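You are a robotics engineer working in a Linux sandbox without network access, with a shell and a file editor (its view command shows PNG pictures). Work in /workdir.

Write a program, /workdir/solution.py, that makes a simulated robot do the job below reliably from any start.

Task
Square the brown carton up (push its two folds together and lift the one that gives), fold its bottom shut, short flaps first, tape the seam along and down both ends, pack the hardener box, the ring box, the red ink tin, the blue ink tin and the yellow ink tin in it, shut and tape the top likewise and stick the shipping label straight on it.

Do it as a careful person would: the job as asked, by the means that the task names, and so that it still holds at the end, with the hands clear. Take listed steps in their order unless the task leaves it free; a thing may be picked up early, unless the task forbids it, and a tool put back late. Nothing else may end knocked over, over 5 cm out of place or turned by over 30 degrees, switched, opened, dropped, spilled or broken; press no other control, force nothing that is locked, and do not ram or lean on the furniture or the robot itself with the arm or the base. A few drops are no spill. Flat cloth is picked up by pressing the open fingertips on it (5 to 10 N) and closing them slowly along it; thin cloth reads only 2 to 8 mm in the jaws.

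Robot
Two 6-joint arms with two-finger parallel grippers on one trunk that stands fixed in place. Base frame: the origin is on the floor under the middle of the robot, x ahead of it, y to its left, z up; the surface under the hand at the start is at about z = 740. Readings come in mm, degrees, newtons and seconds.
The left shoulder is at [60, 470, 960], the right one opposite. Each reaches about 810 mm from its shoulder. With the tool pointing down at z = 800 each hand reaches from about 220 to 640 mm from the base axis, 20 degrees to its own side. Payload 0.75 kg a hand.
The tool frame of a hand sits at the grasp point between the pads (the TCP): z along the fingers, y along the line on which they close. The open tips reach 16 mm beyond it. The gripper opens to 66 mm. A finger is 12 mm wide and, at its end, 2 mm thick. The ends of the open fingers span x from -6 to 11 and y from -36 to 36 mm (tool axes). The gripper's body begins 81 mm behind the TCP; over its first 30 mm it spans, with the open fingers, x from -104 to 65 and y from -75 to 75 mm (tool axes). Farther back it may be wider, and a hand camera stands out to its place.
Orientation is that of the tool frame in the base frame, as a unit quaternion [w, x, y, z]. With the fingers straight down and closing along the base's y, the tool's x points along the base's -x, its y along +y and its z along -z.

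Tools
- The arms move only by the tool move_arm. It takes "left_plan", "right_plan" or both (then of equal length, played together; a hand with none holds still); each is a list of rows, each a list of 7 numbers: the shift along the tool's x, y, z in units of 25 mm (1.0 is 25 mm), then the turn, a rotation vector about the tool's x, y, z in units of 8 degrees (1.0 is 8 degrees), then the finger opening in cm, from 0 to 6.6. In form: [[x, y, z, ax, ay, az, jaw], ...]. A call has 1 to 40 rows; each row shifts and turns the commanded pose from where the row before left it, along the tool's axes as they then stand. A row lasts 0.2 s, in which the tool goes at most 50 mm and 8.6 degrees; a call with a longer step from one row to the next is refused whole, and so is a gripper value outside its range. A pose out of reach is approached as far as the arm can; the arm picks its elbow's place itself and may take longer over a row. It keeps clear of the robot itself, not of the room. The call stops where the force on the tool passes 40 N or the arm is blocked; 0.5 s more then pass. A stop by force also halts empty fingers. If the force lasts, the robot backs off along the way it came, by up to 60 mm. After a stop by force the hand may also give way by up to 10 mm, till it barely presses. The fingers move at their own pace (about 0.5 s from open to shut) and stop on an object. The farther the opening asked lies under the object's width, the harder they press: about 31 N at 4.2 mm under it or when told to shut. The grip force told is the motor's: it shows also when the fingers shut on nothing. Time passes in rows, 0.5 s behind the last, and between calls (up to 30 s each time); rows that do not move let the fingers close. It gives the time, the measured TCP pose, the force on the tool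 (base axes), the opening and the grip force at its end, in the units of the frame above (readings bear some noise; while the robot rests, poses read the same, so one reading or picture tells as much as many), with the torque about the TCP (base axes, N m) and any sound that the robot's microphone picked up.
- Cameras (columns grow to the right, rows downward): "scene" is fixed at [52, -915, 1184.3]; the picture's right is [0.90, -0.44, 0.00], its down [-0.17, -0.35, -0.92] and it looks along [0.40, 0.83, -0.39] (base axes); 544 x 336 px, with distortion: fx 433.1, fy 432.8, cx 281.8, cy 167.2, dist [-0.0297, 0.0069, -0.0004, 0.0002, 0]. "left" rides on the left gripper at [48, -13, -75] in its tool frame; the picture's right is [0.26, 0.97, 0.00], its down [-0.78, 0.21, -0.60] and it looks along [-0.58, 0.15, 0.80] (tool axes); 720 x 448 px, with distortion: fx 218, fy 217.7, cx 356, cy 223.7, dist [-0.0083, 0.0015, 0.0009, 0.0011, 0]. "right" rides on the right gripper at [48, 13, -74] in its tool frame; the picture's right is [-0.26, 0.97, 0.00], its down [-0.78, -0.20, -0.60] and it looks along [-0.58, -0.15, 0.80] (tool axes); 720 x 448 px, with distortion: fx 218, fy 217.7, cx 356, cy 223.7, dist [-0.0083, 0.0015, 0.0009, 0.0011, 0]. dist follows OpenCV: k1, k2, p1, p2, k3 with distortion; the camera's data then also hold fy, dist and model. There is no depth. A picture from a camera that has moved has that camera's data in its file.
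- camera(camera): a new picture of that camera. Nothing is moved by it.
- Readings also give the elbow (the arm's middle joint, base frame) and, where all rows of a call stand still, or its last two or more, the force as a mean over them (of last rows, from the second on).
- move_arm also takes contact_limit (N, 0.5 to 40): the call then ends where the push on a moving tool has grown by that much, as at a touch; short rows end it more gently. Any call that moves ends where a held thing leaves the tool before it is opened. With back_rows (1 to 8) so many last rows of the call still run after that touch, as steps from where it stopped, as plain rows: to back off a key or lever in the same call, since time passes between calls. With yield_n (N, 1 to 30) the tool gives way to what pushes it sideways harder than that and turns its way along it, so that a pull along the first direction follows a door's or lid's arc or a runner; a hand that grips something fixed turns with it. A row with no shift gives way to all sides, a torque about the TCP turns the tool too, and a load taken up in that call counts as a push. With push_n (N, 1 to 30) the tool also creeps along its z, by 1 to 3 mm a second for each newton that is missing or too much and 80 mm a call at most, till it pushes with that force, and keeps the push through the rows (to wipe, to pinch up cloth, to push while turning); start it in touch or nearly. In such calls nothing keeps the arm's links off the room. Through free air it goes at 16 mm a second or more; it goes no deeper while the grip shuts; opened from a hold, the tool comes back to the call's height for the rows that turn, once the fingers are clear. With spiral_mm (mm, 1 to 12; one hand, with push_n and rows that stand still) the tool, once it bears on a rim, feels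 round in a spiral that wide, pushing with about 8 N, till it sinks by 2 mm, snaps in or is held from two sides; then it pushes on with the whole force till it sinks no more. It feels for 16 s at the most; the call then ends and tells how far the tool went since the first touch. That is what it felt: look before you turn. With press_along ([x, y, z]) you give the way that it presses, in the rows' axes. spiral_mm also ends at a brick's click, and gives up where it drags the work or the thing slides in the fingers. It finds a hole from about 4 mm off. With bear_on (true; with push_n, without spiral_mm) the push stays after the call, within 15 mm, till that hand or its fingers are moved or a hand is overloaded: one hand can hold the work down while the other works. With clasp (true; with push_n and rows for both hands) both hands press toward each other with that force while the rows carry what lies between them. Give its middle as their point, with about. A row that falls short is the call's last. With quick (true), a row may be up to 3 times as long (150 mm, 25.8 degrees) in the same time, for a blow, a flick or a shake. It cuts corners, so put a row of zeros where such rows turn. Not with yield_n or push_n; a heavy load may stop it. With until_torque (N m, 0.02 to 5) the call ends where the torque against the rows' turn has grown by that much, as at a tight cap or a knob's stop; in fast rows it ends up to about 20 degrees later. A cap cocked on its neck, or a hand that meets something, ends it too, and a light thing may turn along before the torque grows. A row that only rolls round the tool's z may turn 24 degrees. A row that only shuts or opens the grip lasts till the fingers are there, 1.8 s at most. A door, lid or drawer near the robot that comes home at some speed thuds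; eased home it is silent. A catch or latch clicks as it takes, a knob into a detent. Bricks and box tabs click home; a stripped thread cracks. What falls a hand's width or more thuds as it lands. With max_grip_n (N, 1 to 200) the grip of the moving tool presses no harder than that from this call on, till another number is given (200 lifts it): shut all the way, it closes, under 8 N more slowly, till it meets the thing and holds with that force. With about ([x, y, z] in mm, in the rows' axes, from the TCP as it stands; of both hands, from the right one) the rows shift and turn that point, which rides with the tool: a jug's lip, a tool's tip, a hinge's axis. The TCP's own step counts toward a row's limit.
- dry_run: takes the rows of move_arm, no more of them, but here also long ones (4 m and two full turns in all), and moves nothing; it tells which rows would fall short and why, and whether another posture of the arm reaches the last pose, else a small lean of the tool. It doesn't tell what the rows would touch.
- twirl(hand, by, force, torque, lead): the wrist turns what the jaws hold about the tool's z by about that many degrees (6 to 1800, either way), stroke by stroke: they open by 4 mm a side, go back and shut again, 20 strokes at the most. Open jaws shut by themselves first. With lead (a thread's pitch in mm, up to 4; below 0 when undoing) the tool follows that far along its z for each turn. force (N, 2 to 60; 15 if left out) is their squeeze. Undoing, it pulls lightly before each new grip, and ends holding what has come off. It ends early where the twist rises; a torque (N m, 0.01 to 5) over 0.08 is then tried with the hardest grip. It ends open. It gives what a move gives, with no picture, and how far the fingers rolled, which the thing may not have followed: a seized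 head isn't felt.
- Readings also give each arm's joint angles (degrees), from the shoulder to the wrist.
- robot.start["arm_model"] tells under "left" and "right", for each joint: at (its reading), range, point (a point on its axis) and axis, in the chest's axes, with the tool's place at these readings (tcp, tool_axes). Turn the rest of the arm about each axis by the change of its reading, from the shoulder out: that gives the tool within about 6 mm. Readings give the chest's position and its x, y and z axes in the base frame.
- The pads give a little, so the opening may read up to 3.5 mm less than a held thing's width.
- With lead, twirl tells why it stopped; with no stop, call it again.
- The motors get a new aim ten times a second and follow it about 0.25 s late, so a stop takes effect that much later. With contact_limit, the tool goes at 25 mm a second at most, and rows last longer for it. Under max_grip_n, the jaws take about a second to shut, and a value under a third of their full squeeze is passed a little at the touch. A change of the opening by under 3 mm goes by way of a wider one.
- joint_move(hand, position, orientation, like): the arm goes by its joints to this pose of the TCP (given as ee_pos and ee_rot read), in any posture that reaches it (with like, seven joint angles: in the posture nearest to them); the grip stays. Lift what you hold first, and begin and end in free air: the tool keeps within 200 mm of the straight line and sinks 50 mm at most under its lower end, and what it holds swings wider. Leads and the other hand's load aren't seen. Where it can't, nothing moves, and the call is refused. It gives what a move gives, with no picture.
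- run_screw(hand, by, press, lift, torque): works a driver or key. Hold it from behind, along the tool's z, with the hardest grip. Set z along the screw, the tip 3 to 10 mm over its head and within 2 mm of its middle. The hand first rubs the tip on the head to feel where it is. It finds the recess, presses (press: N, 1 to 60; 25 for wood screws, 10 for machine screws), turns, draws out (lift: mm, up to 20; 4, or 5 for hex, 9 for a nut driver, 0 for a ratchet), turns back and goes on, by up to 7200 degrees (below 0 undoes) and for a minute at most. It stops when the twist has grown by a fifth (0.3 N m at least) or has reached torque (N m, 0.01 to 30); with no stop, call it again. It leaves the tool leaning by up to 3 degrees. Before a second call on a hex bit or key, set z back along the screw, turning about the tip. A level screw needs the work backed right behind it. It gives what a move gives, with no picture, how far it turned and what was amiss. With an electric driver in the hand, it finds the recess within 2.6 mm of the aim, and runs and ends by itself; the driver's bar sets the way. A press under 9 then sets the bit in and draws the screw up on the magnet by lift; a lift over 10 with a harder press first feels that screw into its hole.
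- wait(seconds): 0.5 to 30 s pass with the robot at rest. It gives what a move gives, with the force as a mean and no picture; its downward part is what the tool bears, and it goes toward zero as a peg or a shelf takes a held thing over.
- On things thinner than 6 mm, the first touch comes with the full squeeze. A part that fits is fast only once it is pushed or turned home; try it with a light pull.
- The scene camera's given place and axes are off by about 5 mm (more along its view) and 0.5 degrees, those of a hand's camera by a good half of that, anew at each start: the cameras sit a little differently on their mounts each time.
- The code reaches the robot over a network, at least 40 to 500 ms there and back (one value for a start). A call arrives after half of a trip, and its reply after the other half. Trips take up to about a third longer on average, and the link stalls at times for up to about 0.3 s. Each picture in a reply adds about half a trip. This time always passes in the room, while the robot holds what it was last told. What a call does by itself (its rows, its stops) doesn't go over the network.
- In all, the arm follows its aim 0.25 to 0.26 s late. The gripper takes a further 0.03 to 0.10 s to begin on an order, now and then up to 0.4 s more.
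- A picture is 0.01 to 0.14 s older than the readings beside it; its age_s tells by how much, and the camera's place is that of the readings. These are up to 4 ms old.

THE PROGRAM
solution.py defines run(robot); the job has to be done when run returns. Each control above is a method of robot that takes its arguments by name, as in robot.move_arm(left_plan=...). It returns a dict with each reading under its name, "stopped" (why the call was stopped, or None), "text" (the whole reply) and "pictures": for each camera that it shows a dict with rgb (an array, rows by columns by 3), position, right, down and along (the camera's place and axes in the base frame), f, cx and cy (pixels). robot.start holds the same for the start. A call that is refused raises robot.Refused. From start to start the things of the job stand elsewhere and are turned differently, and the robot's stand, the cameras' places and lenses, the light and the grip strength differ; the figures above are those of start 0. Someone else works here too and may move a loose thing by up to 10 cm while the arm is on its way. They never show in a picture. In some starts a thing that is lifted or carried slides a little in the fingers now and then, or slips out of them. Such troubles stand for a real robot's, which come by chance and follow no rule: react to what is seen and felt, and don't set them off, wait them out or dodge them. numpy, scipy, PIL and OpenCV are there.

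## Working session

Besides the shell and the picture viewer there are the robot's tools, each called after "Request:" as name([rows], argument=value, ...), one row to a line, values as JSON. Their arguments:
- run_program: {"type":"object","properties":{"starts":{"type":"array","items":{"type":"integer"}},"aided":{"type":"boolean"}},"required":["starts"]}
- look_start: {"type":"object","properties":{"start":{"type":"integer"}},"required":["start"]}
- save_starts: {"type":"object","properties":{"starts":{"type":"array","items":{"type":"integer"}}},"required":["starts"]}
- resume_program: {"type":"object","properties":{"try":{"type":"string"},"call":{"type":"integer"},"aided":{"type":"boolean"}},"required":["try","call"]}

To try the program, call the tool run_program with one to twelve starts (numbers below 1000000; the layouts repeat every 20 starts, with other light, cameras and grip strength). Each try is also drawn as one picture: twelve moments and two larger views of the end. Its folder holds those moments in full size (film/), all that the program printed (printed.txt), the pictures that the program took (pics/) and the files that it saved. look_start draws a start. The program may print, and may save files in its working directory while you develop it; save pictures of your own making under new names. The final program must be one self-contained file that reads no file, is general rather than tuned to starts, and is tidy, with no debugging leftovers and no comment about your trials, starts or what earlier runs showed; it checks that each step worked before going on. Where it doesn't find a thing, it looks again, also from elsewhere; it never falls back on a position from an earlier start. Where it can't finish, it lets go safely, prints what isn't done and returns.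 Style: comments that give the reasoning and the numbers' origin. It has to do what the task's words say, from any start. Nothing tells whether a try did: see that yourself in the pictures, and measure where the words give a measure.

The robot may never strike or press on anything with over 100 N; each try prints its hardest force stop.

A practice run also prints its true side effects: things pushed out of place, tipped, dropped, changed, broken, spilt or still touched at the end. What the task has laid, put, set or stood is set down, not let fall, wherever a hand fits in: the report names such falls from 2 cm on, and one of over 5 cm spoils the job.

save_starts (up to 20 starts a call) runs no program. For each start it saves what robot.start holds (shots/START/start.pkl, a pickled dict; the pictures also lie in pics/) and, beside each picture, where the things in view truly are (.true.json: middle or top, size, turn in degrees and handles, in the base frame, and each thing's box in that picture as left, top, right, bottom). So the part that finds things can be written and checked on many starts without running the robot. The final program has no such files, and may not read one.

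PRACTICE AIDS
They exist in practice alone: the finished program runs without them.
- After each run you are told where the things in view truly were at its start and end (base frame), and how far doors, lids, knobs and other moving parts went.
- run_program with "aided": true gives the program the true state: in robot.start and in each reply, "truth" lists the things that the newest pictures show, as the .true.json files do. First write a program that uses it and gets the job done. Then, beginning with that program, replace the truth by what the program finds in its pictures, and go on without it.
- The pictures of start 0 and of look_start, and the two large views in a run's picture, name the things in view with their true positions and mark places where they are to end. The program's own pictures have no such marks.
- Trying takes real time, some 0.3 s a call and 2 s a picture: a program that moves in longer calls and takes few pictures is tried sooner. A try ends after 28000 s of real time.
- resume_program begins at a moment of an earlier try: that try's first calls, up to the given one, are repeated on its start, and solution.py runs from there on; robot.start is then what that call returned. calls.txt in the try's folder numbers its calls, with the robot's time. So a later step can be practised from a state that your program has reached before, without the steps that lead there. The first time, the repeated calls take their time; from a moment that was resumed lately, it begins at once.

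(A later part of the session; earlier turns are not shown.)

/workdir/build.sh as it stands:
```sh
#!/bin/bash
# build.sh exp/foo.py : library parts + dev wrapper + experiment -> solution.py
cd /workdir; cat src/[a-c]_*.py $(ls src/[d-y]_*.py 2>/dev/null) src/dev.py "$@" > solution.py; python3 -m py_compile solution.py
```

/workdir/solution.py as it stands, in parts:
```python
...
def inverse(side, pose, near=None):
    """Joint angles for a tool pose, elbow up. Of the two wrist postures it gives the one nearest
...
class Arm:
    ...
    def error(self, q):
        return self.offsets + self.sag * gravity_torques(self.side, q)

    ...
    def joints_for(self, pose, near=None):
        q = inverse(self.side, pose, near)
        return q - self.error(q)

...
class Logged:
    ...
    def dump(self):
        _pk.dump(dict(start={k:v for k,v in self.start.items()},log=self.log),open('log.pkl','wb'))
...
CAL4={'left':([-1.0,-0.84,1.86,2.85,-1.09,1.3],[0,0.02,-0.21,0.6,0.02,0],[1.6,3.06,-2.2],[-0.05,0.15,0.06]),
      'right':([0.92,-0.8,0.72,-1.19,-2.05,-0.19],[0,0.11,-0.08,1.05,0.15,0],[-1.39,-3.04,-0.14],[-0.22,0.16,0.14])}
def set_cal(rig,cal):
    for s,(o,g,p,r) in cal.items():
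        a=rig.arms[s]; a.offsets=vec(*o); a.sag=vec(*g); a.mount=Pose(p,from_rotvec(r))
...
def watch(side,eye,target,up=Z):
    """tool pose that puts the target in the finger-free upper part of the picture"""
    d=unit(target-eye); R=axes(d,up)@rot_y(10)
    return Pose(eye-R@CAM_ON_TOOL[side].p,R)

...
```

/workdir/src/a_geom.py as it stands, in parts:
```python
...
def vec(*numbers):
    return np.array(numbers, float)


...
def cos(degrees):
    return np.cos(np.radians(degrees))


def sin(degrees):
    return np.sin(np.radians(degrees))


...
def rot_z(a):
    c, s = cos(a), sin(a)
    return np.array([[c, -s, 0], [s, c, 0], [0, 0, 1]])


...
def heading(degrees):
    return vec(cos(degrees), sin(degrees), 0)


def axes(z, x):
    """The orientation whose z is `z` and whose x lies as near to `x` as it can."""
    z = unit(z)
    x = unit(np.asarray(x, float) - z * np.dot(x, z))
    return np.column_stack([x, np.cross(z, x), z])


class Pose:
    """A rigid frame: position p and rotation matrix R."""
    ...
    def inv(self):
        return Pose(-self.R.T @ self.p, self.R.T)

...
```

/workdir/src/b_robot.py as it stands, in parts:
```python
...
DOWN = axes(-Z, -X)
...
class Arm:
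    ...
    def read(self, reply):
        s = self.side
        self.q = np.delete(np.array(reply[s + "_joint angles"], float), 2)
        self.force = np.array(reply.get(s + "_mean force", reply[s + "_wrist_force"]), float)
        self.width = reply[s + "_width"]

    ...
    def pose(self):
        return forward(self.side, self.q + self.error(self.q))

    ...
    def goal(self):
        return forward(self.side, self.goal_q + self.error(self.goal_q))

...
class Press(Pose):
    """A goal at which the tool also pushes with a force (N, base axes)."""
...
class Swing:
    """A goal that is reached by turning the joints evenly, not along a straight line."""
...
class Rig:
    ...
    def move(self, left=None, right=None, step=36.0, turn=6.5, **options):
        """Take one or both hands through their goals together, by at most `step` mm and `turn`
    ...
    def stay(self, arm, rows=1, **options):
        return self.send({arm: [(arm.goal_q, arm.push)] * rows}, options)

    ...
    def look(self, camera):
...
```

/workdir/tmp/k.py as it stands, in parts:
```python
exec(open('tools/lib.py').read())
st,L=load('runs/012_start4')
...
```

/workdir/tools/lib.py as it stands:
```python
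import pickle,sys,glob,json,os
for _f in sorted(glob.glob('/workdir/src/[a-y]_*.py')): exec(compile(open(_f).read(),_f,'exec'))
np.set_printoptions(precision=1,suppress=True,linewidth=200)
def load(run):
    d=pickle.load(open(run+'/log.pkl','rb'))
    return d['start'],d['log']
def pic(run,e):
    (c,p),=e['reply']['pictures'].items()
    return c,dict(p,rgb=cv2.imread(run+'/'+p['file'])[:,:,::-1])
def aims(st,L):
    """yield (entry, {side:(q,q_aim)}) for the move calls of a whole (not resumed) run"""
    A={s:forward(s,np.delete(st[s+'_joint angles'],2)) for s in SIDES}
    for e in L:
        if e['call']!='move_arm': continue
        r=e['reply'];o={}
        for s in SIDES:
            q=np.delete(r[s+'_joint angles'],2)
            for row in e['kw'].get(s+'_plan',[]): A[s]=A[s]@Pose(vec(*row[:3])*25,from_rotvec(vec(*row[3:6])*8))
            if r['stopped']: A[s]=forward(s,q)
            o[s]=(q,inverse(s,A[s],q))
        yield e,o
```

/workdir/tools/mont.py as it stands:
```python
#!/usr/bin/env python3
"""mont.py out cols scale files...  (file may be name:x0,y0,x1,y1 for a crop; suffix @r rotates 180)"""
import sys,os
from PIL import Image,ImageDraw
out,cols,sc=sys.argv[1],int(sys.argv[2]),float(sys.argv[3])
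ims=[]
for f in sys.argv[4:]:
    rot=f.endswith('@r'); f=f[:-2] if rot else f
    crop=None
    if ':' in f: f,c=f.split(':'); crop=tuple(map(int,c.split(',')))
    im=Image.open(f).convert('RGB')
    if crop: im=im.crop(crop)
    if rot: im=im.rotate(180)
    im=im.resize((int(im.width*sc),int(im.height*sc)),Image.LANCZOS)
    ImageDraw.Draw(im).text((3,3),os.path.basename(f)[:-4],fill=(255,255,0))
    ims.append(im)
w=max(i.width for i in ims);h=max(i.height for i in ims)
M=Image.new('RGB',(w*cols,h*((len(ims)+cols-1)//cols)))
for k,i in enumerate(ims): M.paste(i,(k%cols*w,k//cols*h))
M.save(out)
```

View /workdir/tmp/m.png

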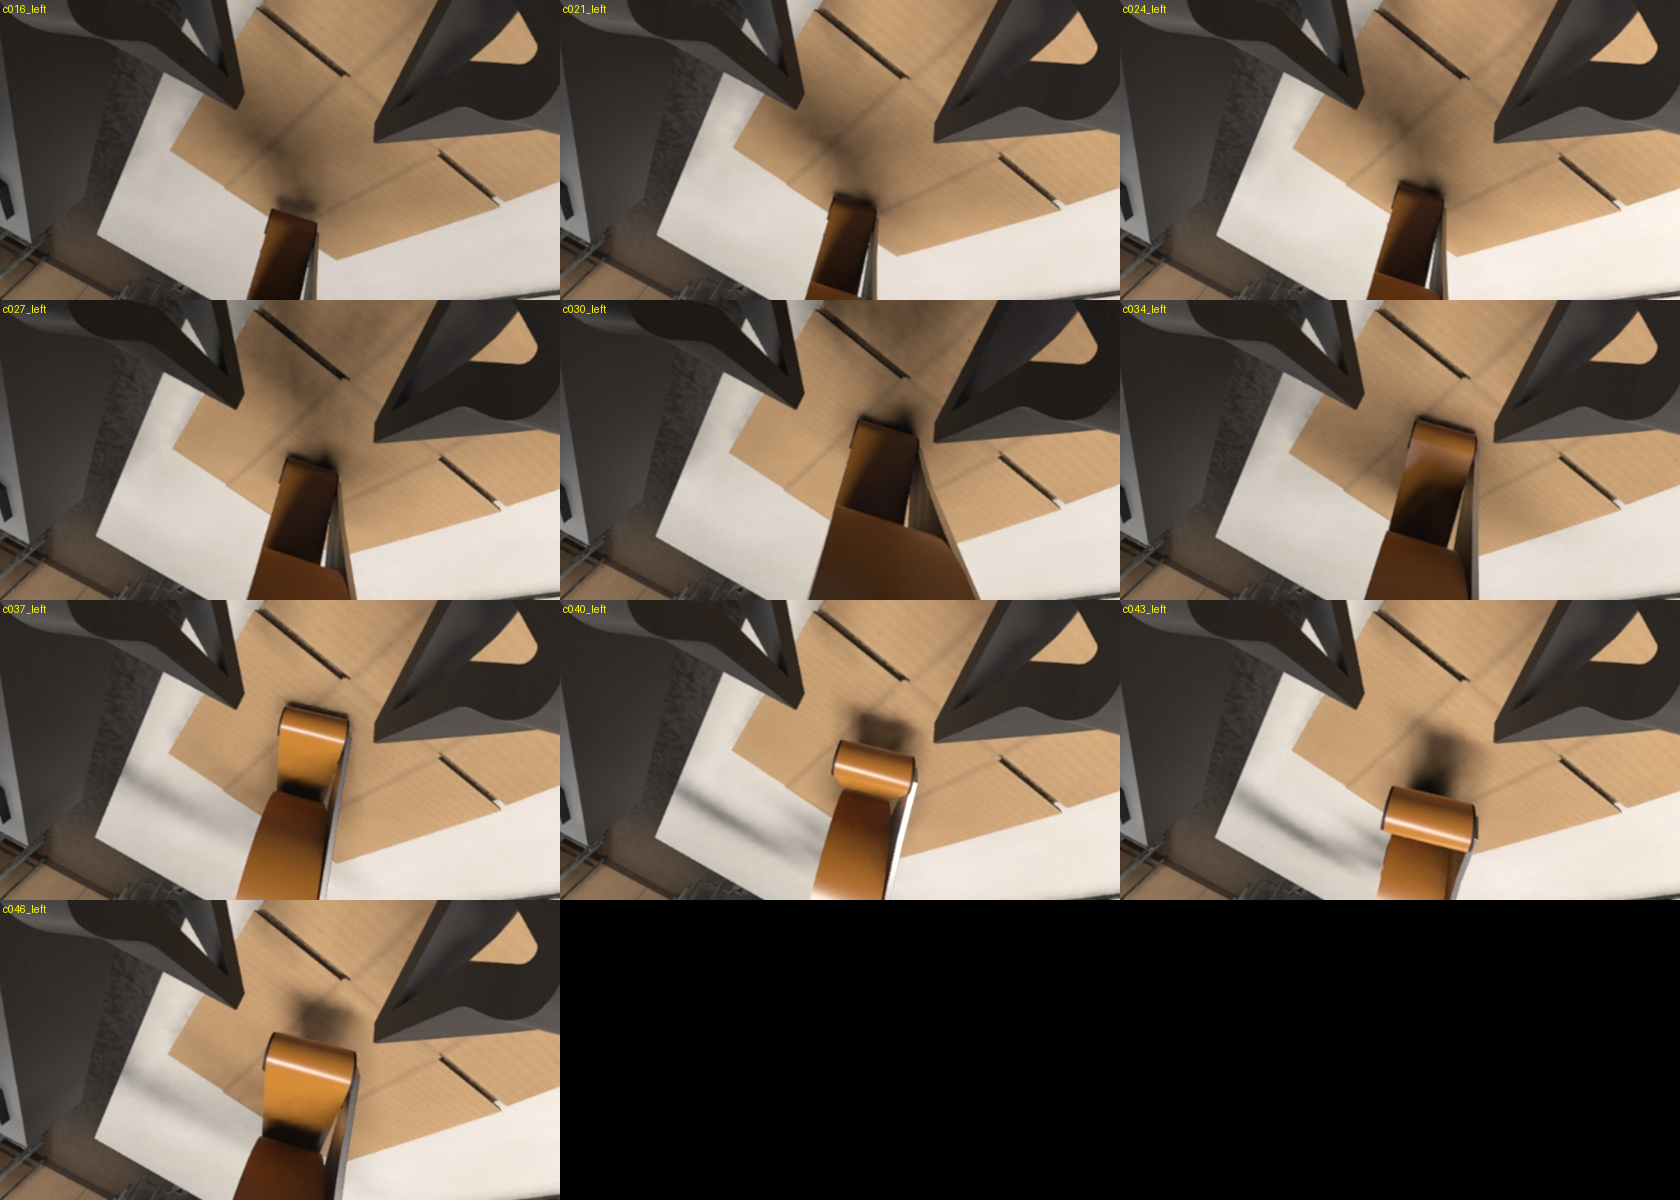

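View /workdir/tmp/m2.png

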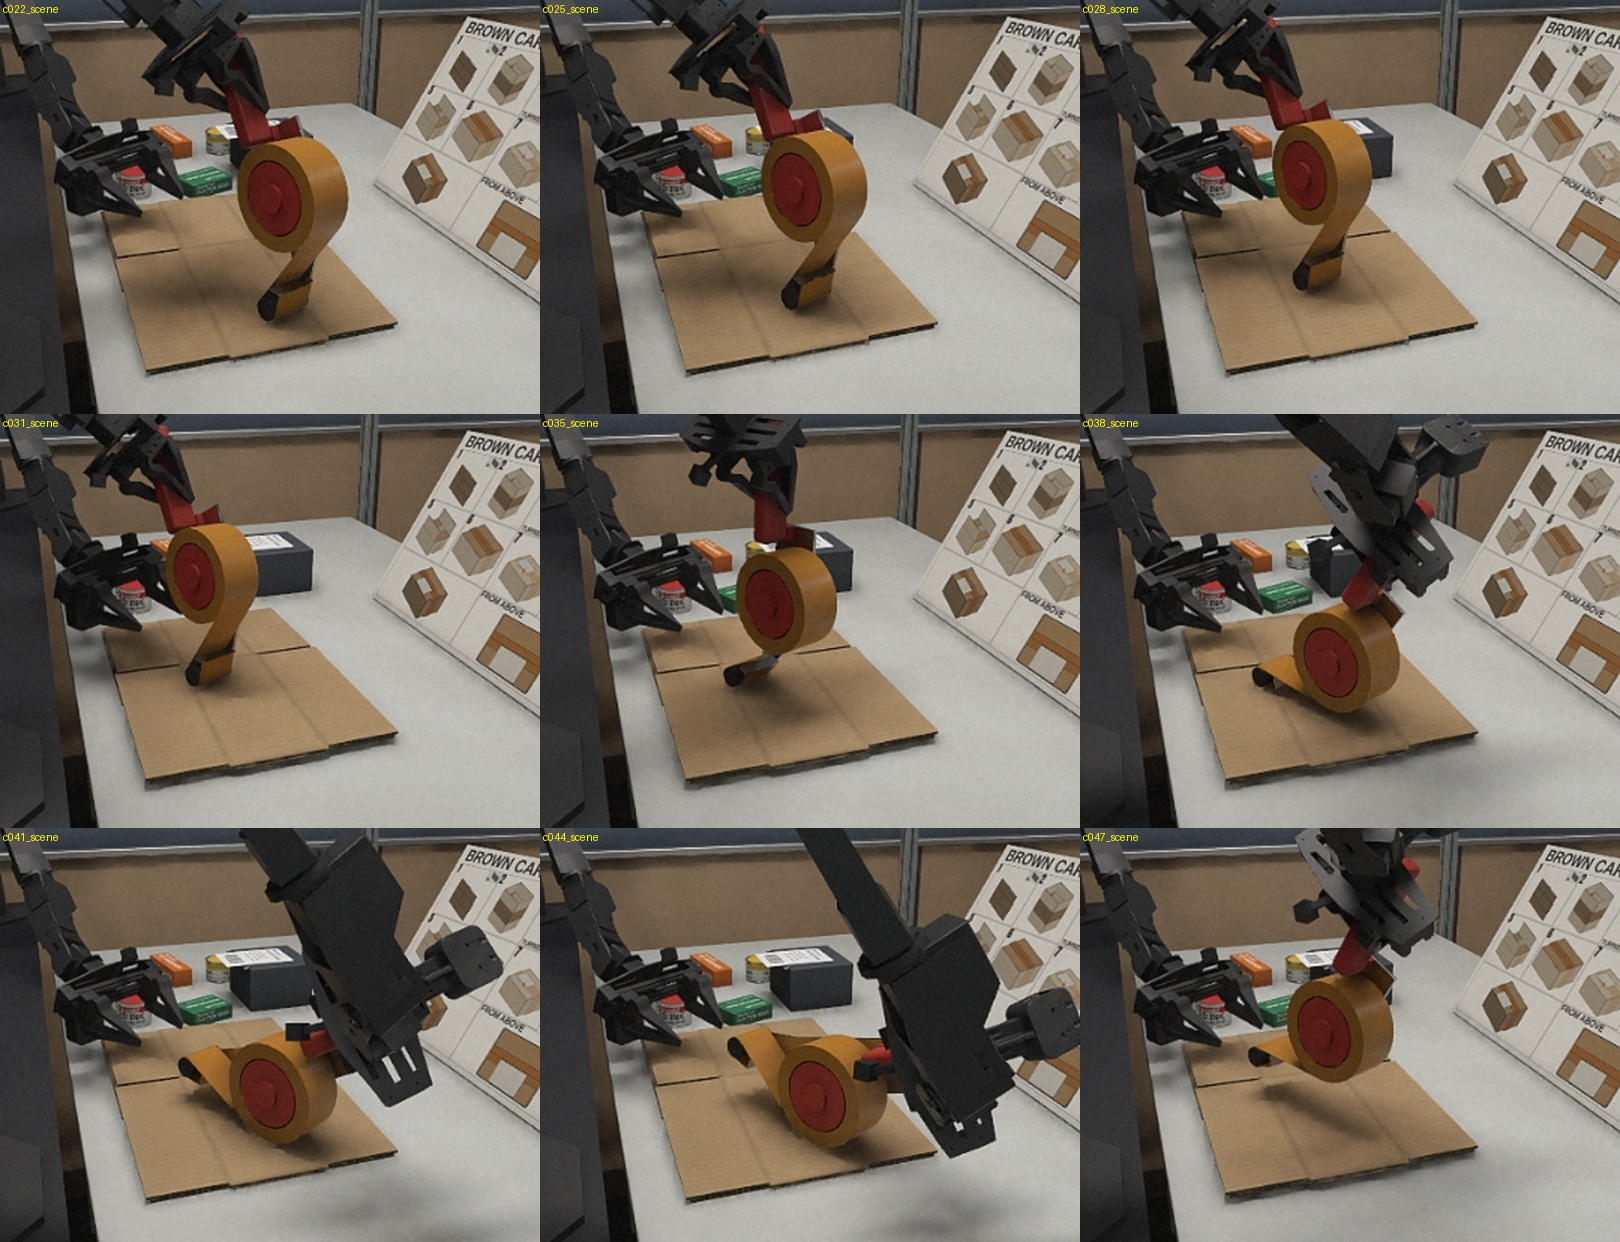

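```bash
cd /workdir
cat > exp/e9.py <<'E'

RESUME='013_start4/ck_hover.pkl'
def gun(p,l,phi):
    xg=-(l*cos(phi)+Z*sin(phi)); n=np.cross(l,-Z)
    return Pose(p,axes(n,xg))
def show(rig,tag,grasp,cams='scene'):
    for c in cams.split(): rig.look(c)
    R=rig.right; g=rig.robot.truth['red tape gun']; print(rig.robot.n,tag,R.pose.p-R.goal.p,R.force,'gun',g['centre'],g['tilt'],(rig.right.pose@grasp.inv())@vec(-141.5,50.5,0),[t for t in rig.robot.fresh if 'tape' in t['name'] and 'gun' not in t['name']])
def main(rig,st):
    L,R=rig.left,rig.right
    tau=58; grasp=Pose([-203,33.5,-7],axes(-Z*cos(tau)+X*sin(tau),X))
    rig.move(left=Swing(Pose([330,200,980],DOWN)))
    l=heading(115); p0=vec(420,-330,764.5)
    for k,(phi,F) in enumerate(((60,14),(35,14))):
        p=p0+l*60*k
        rig.move(right=[gun(p+Z*15,l,phi)@grasp,Press(gun(p,l,phi)@grasp,-F*Z)],step=15); rig.stay(R,5); show(rig,'press',grasp)
        rig.move(right=Press(gun(p+l*50,l,phi)@grasp,-F*Z),step=6); show(rig,'roll',grasp)
        rig.move(right=gun(p+l*50+Z*20,l,phi)@grasp,step=6); show(rig,'up',grasp)
    l=heading(175); p=vec(410,-100,762); phi=60;F=12
    rig.move(right=Swing(gun(p+Z*40,l,phi)@grasp))
    rig.move(right=[gun(p+Z*15,l,phi)@grasp,Press(gun(p,l,phi)@grasp,-F*Z)],step=15); rig.stay(R,5); show(rig,'press',grasp)
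    rig.move(right=Press(gun(p+l*70,l,phi)@grasp,-F*Z),step=6); show(rig,'roll',grasp)
    rig.move(right=gun(p+l*70+Z*20,l,phi)@grasp,step=6); show(rig,'up',grasp)
E
./build.sh exp/e9.py
```

```text
(no output)
```

Request:
resume_program(try="013_start4", call=19, aided=true)

```text
start 4: the program ran to its end; ended at 73 s after 23 calls; force stops 0; side effects: sp gun is still touched; picture: runs/014_start4/film.png
truly, at the start (base frame, mm): brown carton middle [380.0, -120.0, 742.0], turned -90.0 degrees; hardener box middle [410.0, 270.0, 756.0], turned -79.0 degrees; brown carton inside top [335.0, -120.0, 823.0], turned -90.0 degrees; ring box middle [417.0, 52.0, 752.0], turned -160.0 degrees; ink tin middle [311.0, 64.0, 760.0], turned -128.0 degrees; ink tin middle [278.0, 140.0, 760.0], turned -2.0 degrees; ink tin middle [495.0, 233.0, 760.0], turned 157.0 degrees; shipping label middle [520.0, 110.0, 815.0], turned -90.0 degrees; brown carton left bottom flap middle [293.0, -90.0, 748.0], turned to 0.0 degrees (shut 90.0, open 0.0); brown carton left wall middle [380.0, -90.0, 748.0], turned to 2.0 degrees (shut 90.0, open 0.0); brown carton front bottom flap middle [289.0, -120.0, 742.0], turned to 0.0 degrees (shut 90.0, open 0.0); brown carton left top flap middle [467.0, -90.0, 748.0], turned to 0.0 degrees (shut 90.0, open 0.0); brown carton back bottom flap middle [289.0, -280.0, 751.0], turned to 0.0 degrees (shut 90.0, open 0.0); brown carton front top flap middle [471.0, -120.0, 742.0], turned to 0.0 degrees (shut 90.0, open 0.0); brown carton back wall middle [380.0, -280.0, 751.0], turned to 178.0 degrees (shut 90.0, open 0.0); brown carton right bottom flap middle [293.0, -310.0, 745.0], turned to -0.0 degrees (shut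 90.0, open 0.0)
truly, at the end (base frame, mm): brown carton middle [380.0, -120.0, 742.0], turned -90.0 degrees; hardener box middle [410.0, 270.0, 756.0], turned -79.0 degrees; brown carton inside top [335.0, -120.0, 823.0], turned -90.0 degrees; ring box middle [417.0, 52.0, 752.0], turned -160.0 degrees; ink tin middle [311.0, 64.0, 760.0], turned -128.0 degrees; ink tin middle [278.0, 140.0, 760.0], turned -2.0 degrees; ink tin middle [495.0, 233.0, 760.0], turned 157.0 degrees; shipping label middle [520.0, 110.0, 815.0], turned -90.0 degrees; red tape gun middle [312.0, -111.0, 933.0], turned -37.0 degrees; brown carton left bottom flap middle [293.0, -90.0, 748.0], turned to 0.0 degrees (shut 90.0, open 0.0); brown carton front bottom flap middle [289.0, -120.0, 742.0], turned to 0.0 degrees (shut 90.0, open 0.0); brown carton left wall middle [380.0, -90.0, 748.0], turned to 2.0 degrees (shut 90.0, open 0.0); brown carton back bottom flap middle [289.0, -280.0, 751.0], turned to 0.0 degrees (shut 90.0, open 0.0); brown carton left top flap middle [467.0, -90.0, 748.0], turned to 0.0 degrees (shut 90.0, open 0.0); brown carton front top flap middle [471.0, -120.0, 742.0], turned to 0.1 degrees (shut 90.0, open 0.0); label feeder middle [546.0, 110.0, 777.0], turned -90.0 degrees
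truly, parts that move: brown carton left bottom flap turns from 90 (shut) to 0 (open) degrees: 0 at the start, 0 to 0 on the way, 0 at the end; brown carton left wall turns from 90 (shut) to 0 (open) degrees: 2 at the start, 2 to 2 on the way, 2 at the end; brown carton front bottom flap turns from 90 (shut) to 0 (open) degrees: 0 at the start, 0 to 0 on the way, 0 at the end; brown carton left top flap turns from 90 (shut) to 0 (open) degrees: 0 at the start, 0 to 0 on the way, 0 at the end; brown carton back bottom flap turns from 90 (shut) to 0 (open) degrees: 0 at the start, 0 to 0 on the way, 0 at the end; brown carton front top flap turns from 90 (shut) to 0 (open) degrees: 0 at the start, 0 to 0.1 on the way, 0.1 at the end; brown carton back wall turns from 90 (shut) to 0 (open) degrees: 178 at the start, 178 to 178 on the way, 178 at the end; brown carton right bottom flap turns from 90 (shut) to 0 (open) degrees: -0 at the start, -0 to -0 on the way, 0 at the end
23 press [-0.2  0.8 -3.6] [ 0.3  1.3 10. ] gun [396.0, -312.0, 908.0] 83 [ 408.5 -304.8  908.7] []
25 roll [ 1.3 -4.  -5.5] [-1.3 -3.5  4.8] gun [375.0, -272.0, 909.0] 82 [ 388.1 -264.8  907.2] []
27 up [0.3 0.4 1.2] [ 1.2  1.1 -7.7] gun [375.0, -267.0, 933.0] 83 [ 388.  -259.8  933.5] []
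30 press [ 1.   0.6 -5.1] [0.  0.1 4.8] gun [345.0, -202.0, 884.0] 86 [ 358.4 -196.1  881.3] []
32 roll [ 3.9 -0.9 -7.3] [-0.4 -5.3  2.7] gun [326.0, -159.0, 883.0] 87 [ 339.4 -152.6  879.1] []
34 up [ 2.1  1.6 -3.6] [ 1.9  1.6 -6.2] gun [327.0, -156.0, 904.0] 87 [ 338.7 -150.   903.5] []
38 press [-0.2  1.2 -4.5] [-0.1  1.5  9. ] gun [381.0, -113.0, 909.0] 77 [383.4 -96.3 905.8] []
40 roll [ 3.  -3.5 -7.4] [1.9 3.5 1.5] gun [313.0, -114.0, 907.0] 73 [316.5 -96.  902.8] []
42 up [ 2.4 -0.1  0.3] [ 0.7  0.9 -7.1] gun [312.0, -111.0, 933.0] 74 [316.4 -91.6 930.6] []
```

```bash
cd /workdir/runs/014_start4; python3 ../../tools/mont.py ../../tmp/m2.png 3 1.5 $(for f in c0*_scene.png; do echo $f:120,60,480,336; done); ls film
```

```text
00_0s.png
01_7s.png
02_24s.png
03_32s.png
04_48s.png
05_51s.png
06_57s.png
07_59s.png
08_66s.png
09_68s.png
10_73s.png
11_73s.png
```

View /workdir/tmp/m2.png

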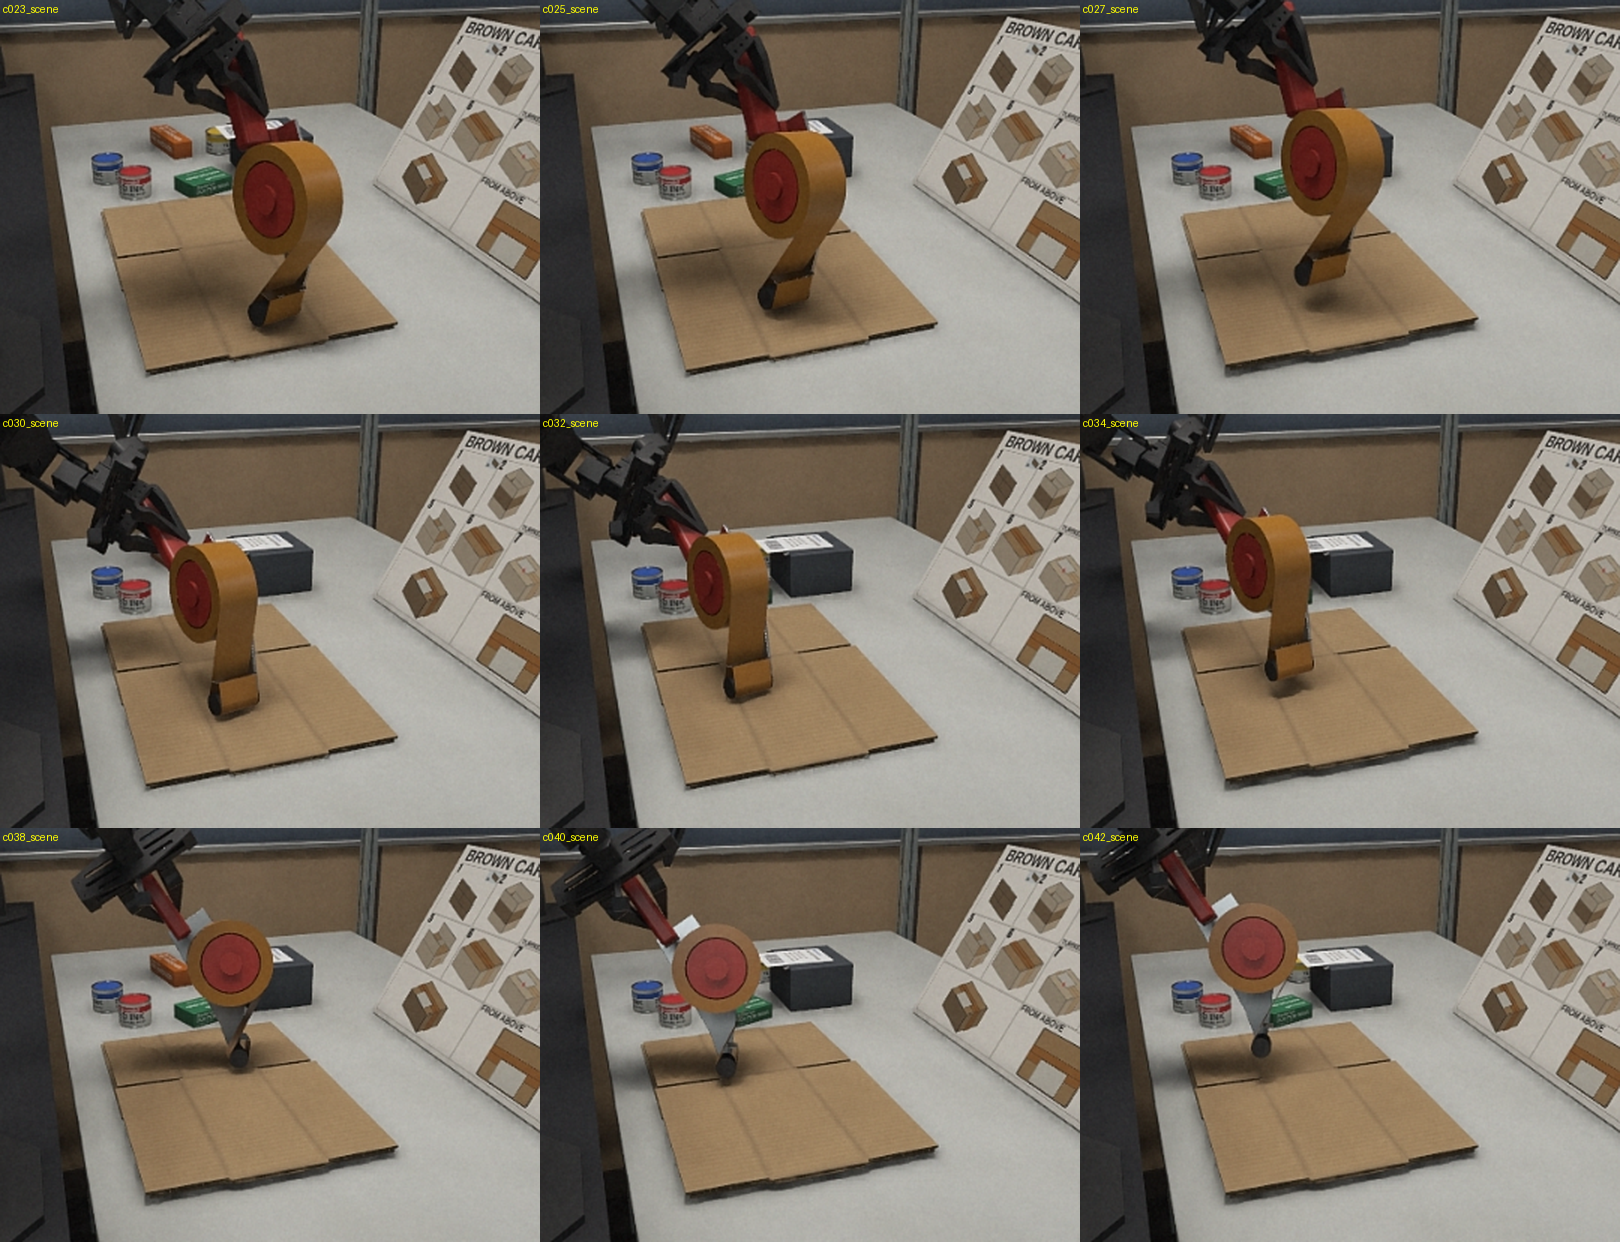

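```bash
cd /workdir
cat tmp/sum.py; cat > tmp/lay.py <<'E'
exec(open('tools/lib.py').read())
def layout(s):
    T={}
    for f in glob.glob(f'shots/{s}/pics/*.true.json'):
        d=json.load(open(f)); d=d['things'] if isinstance(d,dict) else d
        for t in d: T[(t['name'],tuple(t['centre'])) if 'tin' in t['name'] else t['name']]=t
    return T
if __name__=='__main__':
    sc=0.33; W,H=int(1200*sc),int(850*sc); M=np.full((H*4,W*5,3),255,np.uint8)
    for s in range(20):
        im=np.full((H,W,3),255,np.uint8); P=lambda p:(int((420-p[1])*sc),int((900-p[0])*sc))
        for x in range(100,900,100): cv2.line(im,P((x,500)),P((x,-900)),(230,230,230))
        for y in range(-700,500,100): cv2.line(im,P((0,y)),P((900,y)),(230,230,230) if y else (150,150,150))
        cv2.line(im,P((170,500)),P((170,-900)),(0,0,0))
        for k,t in layout(s).items():
            n=t['name']
            if 'centre' not in t or (n.startswith('brown carton ')): continue
            F=Pose(t['centre'],rot_z(t['yaw'])); a,b=t['size'][0]/2,t['size'][1]/2; box=(-a,a,-b,b)
            if n=='brown carton': box=(-110,270,-130,130)
            pts=[P(F@vec(x,y,0)) for x,y in ((box[0],box[2]),(box[1],box[2]),(box[1],box[3]),(box[0],box[3]))]
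            col={'brown carton':(40,90,160),'red tape gun':(0,0,255),'ring box':(0,160,0),'hardener box':(0,140,255),'ink tin':(255,0,0)}.get(n,(90,90,90))
            if n=='ink tin': cv2.circle(im,P(t['centre']),int(25.5*sc),col)
            else: cv2.polylines(im,[np.array(pts)],True,col)
        cv2.putText(im,str(s),(5,20),0,.7,(0,0,0)); cv2.rectangle(im,(0,0),(W-1,H-1),(0,0,0))
        M[s//5*H:s//5*H+H,s%5*W:s%5*W+W]=im
    cv2.imwrite('tmp/m.png',M)
E
python3 tmp/lay.py
```

```text
import json,pickle,numpy as np
from PIL import Image
ims=[]
for s in range(20):
    T={}
    for c in ['scene','right','left']:
        d=json.load(open(f'shots/{s}/pics/000_{c}.true.json'))
        for e in d['things']:
            T[(e['name'],tuple(e.get('centre',[0])))]=e
    st=pickle.load(open(f'shots/{s}/start.pkl','rb'))
    print('---',s,st['left_ee_pos'],st['right_ee_pos'],st['chest position'],st['pictures']['scene']['position'],st['pictures']['scene']['along'],st['pictures']['scene']['f'])
    for (n,_),e in T.items():
        if 'size' in e: print('  ',n,e.get('centre',e.get('top')),e['size'],e['yaw'])
    ims.append(st['pictures']['scene']['rgb'])
for k in range(2):
    g=np.vstack([np.hstack(ims[k*9+i*3:k*9+i*3+3]) for i in range(3)])
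    Image.fromarray(g).save(f'tmp/sc{k}.png')
```

View /workdir/tmp/m.png

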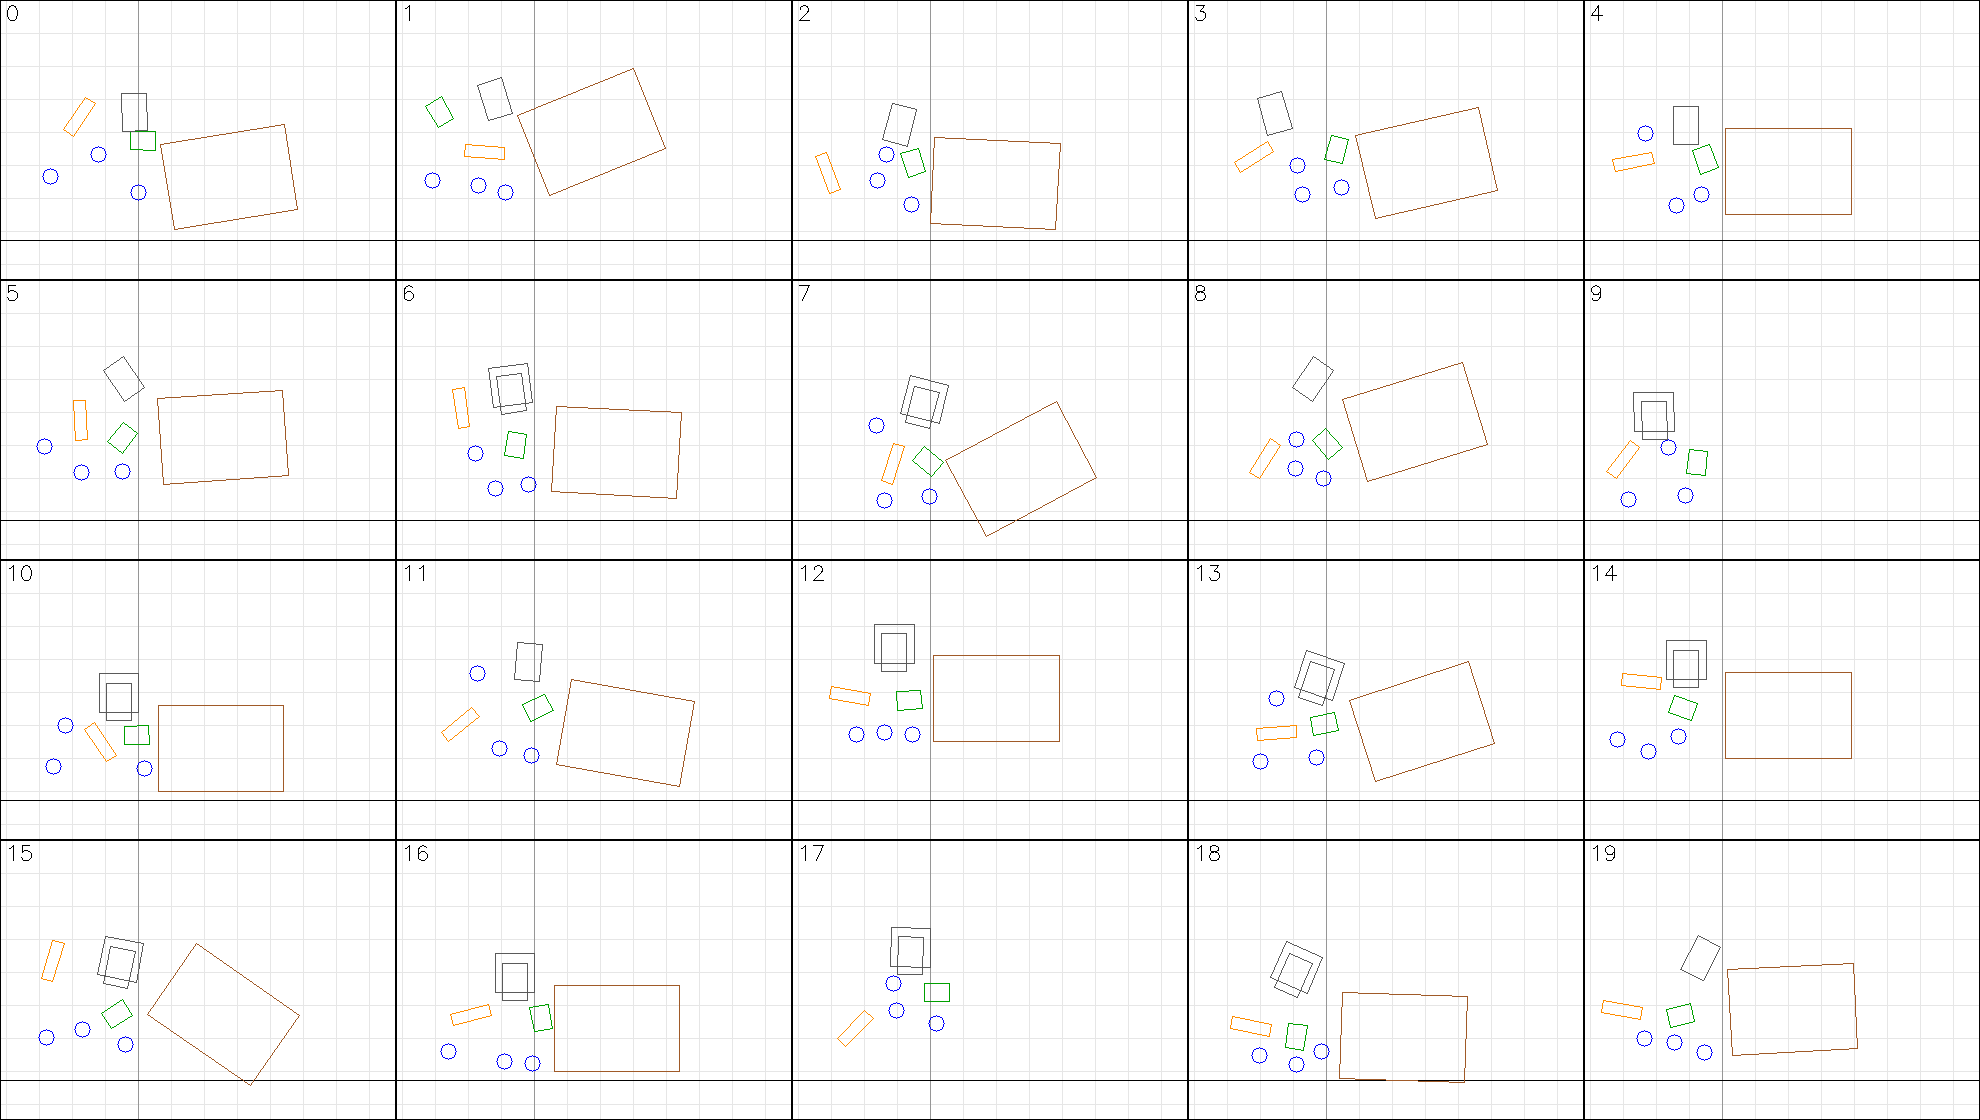

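```bash
cd /workdir && cat > exp/e10.py <<'E'

def main(rig,st):
    set_cal(rig,CAL4); L,R=rig.left,rig.right
    d=heading(50); p=vec(420,-110,900)
    eye=p-d*90+vec(0,60,400)
    PL=watch('left',eye,p-d*90,up=-heading(-65)); print(L.joints_for(PL))
    views=[]
    for k,(roll,w) in enumerate(((90,66),(0,66),(0,0),(-90,0))):
        R.jaw=w
        rig.move(right=Swing(Pose(p,axes(d,-Z)@rot_z(roll))),left=Swing(PL))
        views.append((rig.look('left').__dict__,R.q+R.error(R.q),R.width))
    _pk.dump([({k:(x.p,x.R) if isinstance(x,Pose) else x for k,x in v.items() if k!='arm'},q,w) for v,q,w in views],open('views.pkl','wb'))
E
./build.sh exp/e10.py; cat > tmp/k.py <<'E'
exec(open('/workdir/solution.py').read())
d=heading(50); p=vec(420,-110,900)
eye=p-d*90+vec(0,60,400)
print(inverse('left',watch('left',eye,p-d*90,up=-heading(-65))))
for roll in (90,0,-90): print(inverse('right',Pose(p,axes(d,-Z)@rot_z(roll))))
E
python3 tmp/k.py
```

```text
[ 61.3  45.9  11.2   4.3 125.3  -1.3]
[ 41.8  32.1 128.3 171.3  70.6 -87.1]
[  41.8   32.1  128.3  171.3   70.6 -177.1]
[ 41.8  32.1 128.3 171.3  70.6  92.9]
```

```bash
cd /workdir && cat > tmp/k.py <<'E'
exec(open('/workdir/solution.py').read())
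d=heading(56); p=vec(400,30,900)
for eye in (vec(290,30,1170),vec(270,20,1150),vec(260,0,1180)):
  for up in (-heading(-65),heading(-65),heading(25),heading(-155)):
    print(eye,up,inverse('left',watch('left',eye,p-d*90,up=up)))
for roll in (90,0,-90): print(inverse('right',Pose(p,axes(d,-Z)@rot_z(roll)),vec(40,30,120,0,-70,0)))
E
python3 tmp/k.py
```

```text
[ 290.   30. 1170.] [-0.4  0.9 -0. ] [ 62.3  45.7  11.2  -4.7 113.8  -5.3]
[ 290.   30. 1170.] [ 0.4 -0.9  0. ] [ 64.7   6.6  82.7  -4.6  61.7 179.5]
[ 290.   30. 1170.] [0.9 0.4 0. ] [ 71.7  26.1  49.7 -16.6  87.2 -82.6]
[ 290.   30. 1170.] [-0.9 -0.4  0. ] [54.5 19.8 59.2  8.9 83.3 78.9]
[ 270.   20. 1150.] [-0.4  0.9 -0. ] [ 66.1  47.2  11.2 -11.  111.3  -4.7]
[ 270.   20. 1150.] [ 0.4 -0.9  0. ] [  69.     6.7   87.2  -12.9   57.  -174.5]
[ 270.   20. 1150.] [0.9 0.4 0. ] [ 75.4  26.   55.1 -23.   83.1 -76.5]
[ 270.   20. 1150.] [-0.9 -0.4  0. ] [58.7 17.3 66.3  2.7 76.3 83.4]
[ 260.    0. 1180.] [-0.4  0.9 -0. ] [ 68.4  46.3  11.2 -14.4 117.1  -4.4]
[ 260.    0. 1180.] [ 0.4 -0.9  0. ] [  71.9   11.4   73.8  -15.1   71.  -174. ]
[ 260.    0. 1180.] [0.9 0.4 0. ] [ 77.4  38.5  27.9 -25.5 101.9 -82.5]
[ 260.    0. 1180.] [-0.9 -0.4  0. ] [61.8 24.5 48.1 -1.3 91.7 86.9]
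[ 55.7  40.3 106.2  -0.4 -56.5  90.2]
[ 55.7  40.3 106.2  -0.4 -56.5   0.2]
[ 55.7  40.3 106.2  -0.4 -56.5 -89.8]
```

```bash
cd /workdir && cat > exp/e10.py <<'E'

def main(rig,st):
    set_cal(rig,CAL4); L,R=rig.left,rig.right
    d=heading(56); p=vec(400,30,900)
    PL=watch('left',vec(310,-10,1170),p-d*100,up=heading(-155)); print(L.joints_for(PL))
    rig.move(left=Swing(PL))
    views=[]
    for k,(roll,w) in enumerate(((90,66),(0,66),(0,0),(-90,0))):
        R.jaw=w
        rig.move(right=Swing(Pose(p,axes(d,-Z)@rot_z(roll)),vec(40,30,120,0,-70,0)))
        views.append((rig.look('left').__dict__,R.q+R.error(R.q),R.width))
    _pk.dump([({k:(x.p,x.R) if isinstance(x,Pose) else x for k,x in v.items() if k!='arm'},q,w) for v,q,w in views],open('views.pkl','wb'))
E
./build.sh exp/e10.py; cat > tmp/k.py <<'E'
exec(open('/workdir/solution.py').read())
d=heading(56); p=vec(400,30,900)
print(inverse('left',watch('left',vec(310,-10,1170),p-d*100,up=heading(-155))))
E
python3 tmp/k.py
```

```text
[ 55.2  46.5  11.5   9.9 112.   84. ]
```

Request:
run_program(starts=[4], aided=true)

```text
start 4: the program ran to its end; ended at 0 s after 0 calls; force stops 0; side effects: none; picture: runs/015_start4/film.png
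truly, at the start (base frame, mm): brown carton middle [380.0, -120.0, 742.0], turned -90.0 degrees; hardener box middle [410.0, 270.0, 756.0], turned -79.0 degrees; brown carton inside top [335.0, -120.0, 823.0], turned -90.0 degrees; ring box middle [417.0, 52.0, 752.0], turned -160.0 degrees; ink tin middle [311.0, 64.0, 760.0], turned -128.0 degrees; ink tin middle [278.0, 140.0, 760.0], turned -2.0 degrees; ink tin middle [495.0, 233.0, 760.0], turned 157.0 degrees; shipping label middle [520.0, 110.0, 815.0], turned -90.0 degrees; brown carton left bottom flap middle [293.0, -90.0, 748.0], turned to 0.0 degrees (shut 90.0, open 0.0); brown carton left wall middle [380.0, -90.0, 748.0], turned to 2.0 degrees (shut 90.0, open 0.0); brown carton front bottom flap middle [289.0, -120.0, 742.0], turned to 0.0 degrees (shut 90.0, open 0.0); brown carton left top flap middle [467.0, -90.0, 748.0], turned to 0.0 degrees (shut 90.0, open 0.0); brown carton back bottom flap middle [289.0, -280.0, 751.0], turned to 0.0 degrees (shut 90.0, open 0.0); brown carton front top flap middle [471.0, -120.0, 742.0], turned to 0.0 degrees (shut 90.0, open 0.0); brown carton back wall middle [380.0, -280.0, 751.0], turned to 178.0 degrees (shut 90.0, open 0.0); brown carton right bottom flap middle [293.0, -310.0, 745.0], turned to -0.0 degrees (shut 90.0, open 0.0)
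truly, at the end (base frame, mm): brown carton middle [380.0, -120.0, 742.0], turned -90.0 degrees; hardener box middle [410.0, 270.0, 756.0], turned -79.0 degrees; brown carton inside top [335.0, -120.0, 823.0], turned -90.0 degrees; ring box middle [417.0, 52.0, 752.0], turned -160.0 degrees; ink tin middle [311.0, 64.0, 760.0], turned -128.0 degrees; ink tin middle [278.0, 140.0, 760.0], turned -2.0 degrees; ink tin middle [495.0, 233.0, 760.0], turned 157.0 degrees; shipping label middle [520.0, 110.0, 815.0], turned -90.0 degrees; brown carton left bottom flap middle [293.0, -90.0, 748.0], turned to 0.0 degrees (shut 90.0, open 0.0); brown carton left wall middle [380.0, -90.0, 748.0], turned to 2.0 degrees (shut 90.0, open 0.0); brown carton front bottom flap middle [289.0, -120.0, 742.0], turned to 0.0 degrees (shut 90.0, open 0.0); brown carton left top flap middle [467.0, -90.0, 748.0], turned to 0.0 degrees (shut 90.0, open 0.0); brown carton back bottom flap middle [289.0, -280.0, 751.0], turned to 0.0 degrees (shut 90.0, open 0.0); brown carton front top flap middle [471.0, -120.0, 742.0], turned to 0.0 degrees (shut 90.0, open 0.0); brown carton back wall middle [380.0, -280.0, 751.0], turned to 178.0 degrees (shut 90.0, open 0.0); brown carton right bottom flap middle [293.0, -310.0, 745.0], turned to -0.0 degrees (shut 90.0, open 0.0)
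truly, parts that move: brown carton left bottom flap turns from 90 (shut) to 0 (open) degrees: 0 at the start, 0 to 0 on the way, 0 at the end; brown carton left wall turns from 90 (shut) to 0 (open) degrees: 2 at the start, 2 to 2 on the way, 2 at the end; brown carton front bottom flap turns from 90 (shut) to 0 (open) degrees: 0 at the start, 0 to 0 on the way, 0 at the end; brown carton left top flap turns from 90 (shut) to 0 (open) degrees: 0 at the start, 0 to 0 on the way, 0 at the end; brown carton back bottom flap turns from 90 (shut) to 0 (open) degrees: 0 at the start, 0 to 0 on the way, 0 at the end; brown carton front top flap turns from 90 (shut) to 0 (open) degrees: 0 at the start, 0 to 0 on the way, 0 at the end; brown carton back wall turns from 90 (shut) to 0 (open) degrees: 178 at the start, 178 to 178 on the way, 178 at the end; brown carton right bottom flap turns from 90 (shut) to 0 (open) degrees: -0 at the start, -0 to -0 on the way, -0 at the end
[ 56.2  47.1  10.3   7.1 113.1  82.7]
Traceback (most recent call last):
  File "solution.py", line 515, in run
    try: main(rig,st)
         ~~~~^^^^^^^^
  File "solution.py", line 531, in main
    rig.move(left=Swing(PL))
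    ~~~~~~~~^^^^^^^^^^^^^^^^
  File "solution.py", line 328, in move
    raise Trouble(f"the {arm.side} arm does not reach {forward(arm.side, worst).p.round()} ({worst.round()})")
<run_path>.Trouble: the left arm does not reach [ 345.    4. 1086.] ([ 56.  47.  10.   7. 113.  83.])
```

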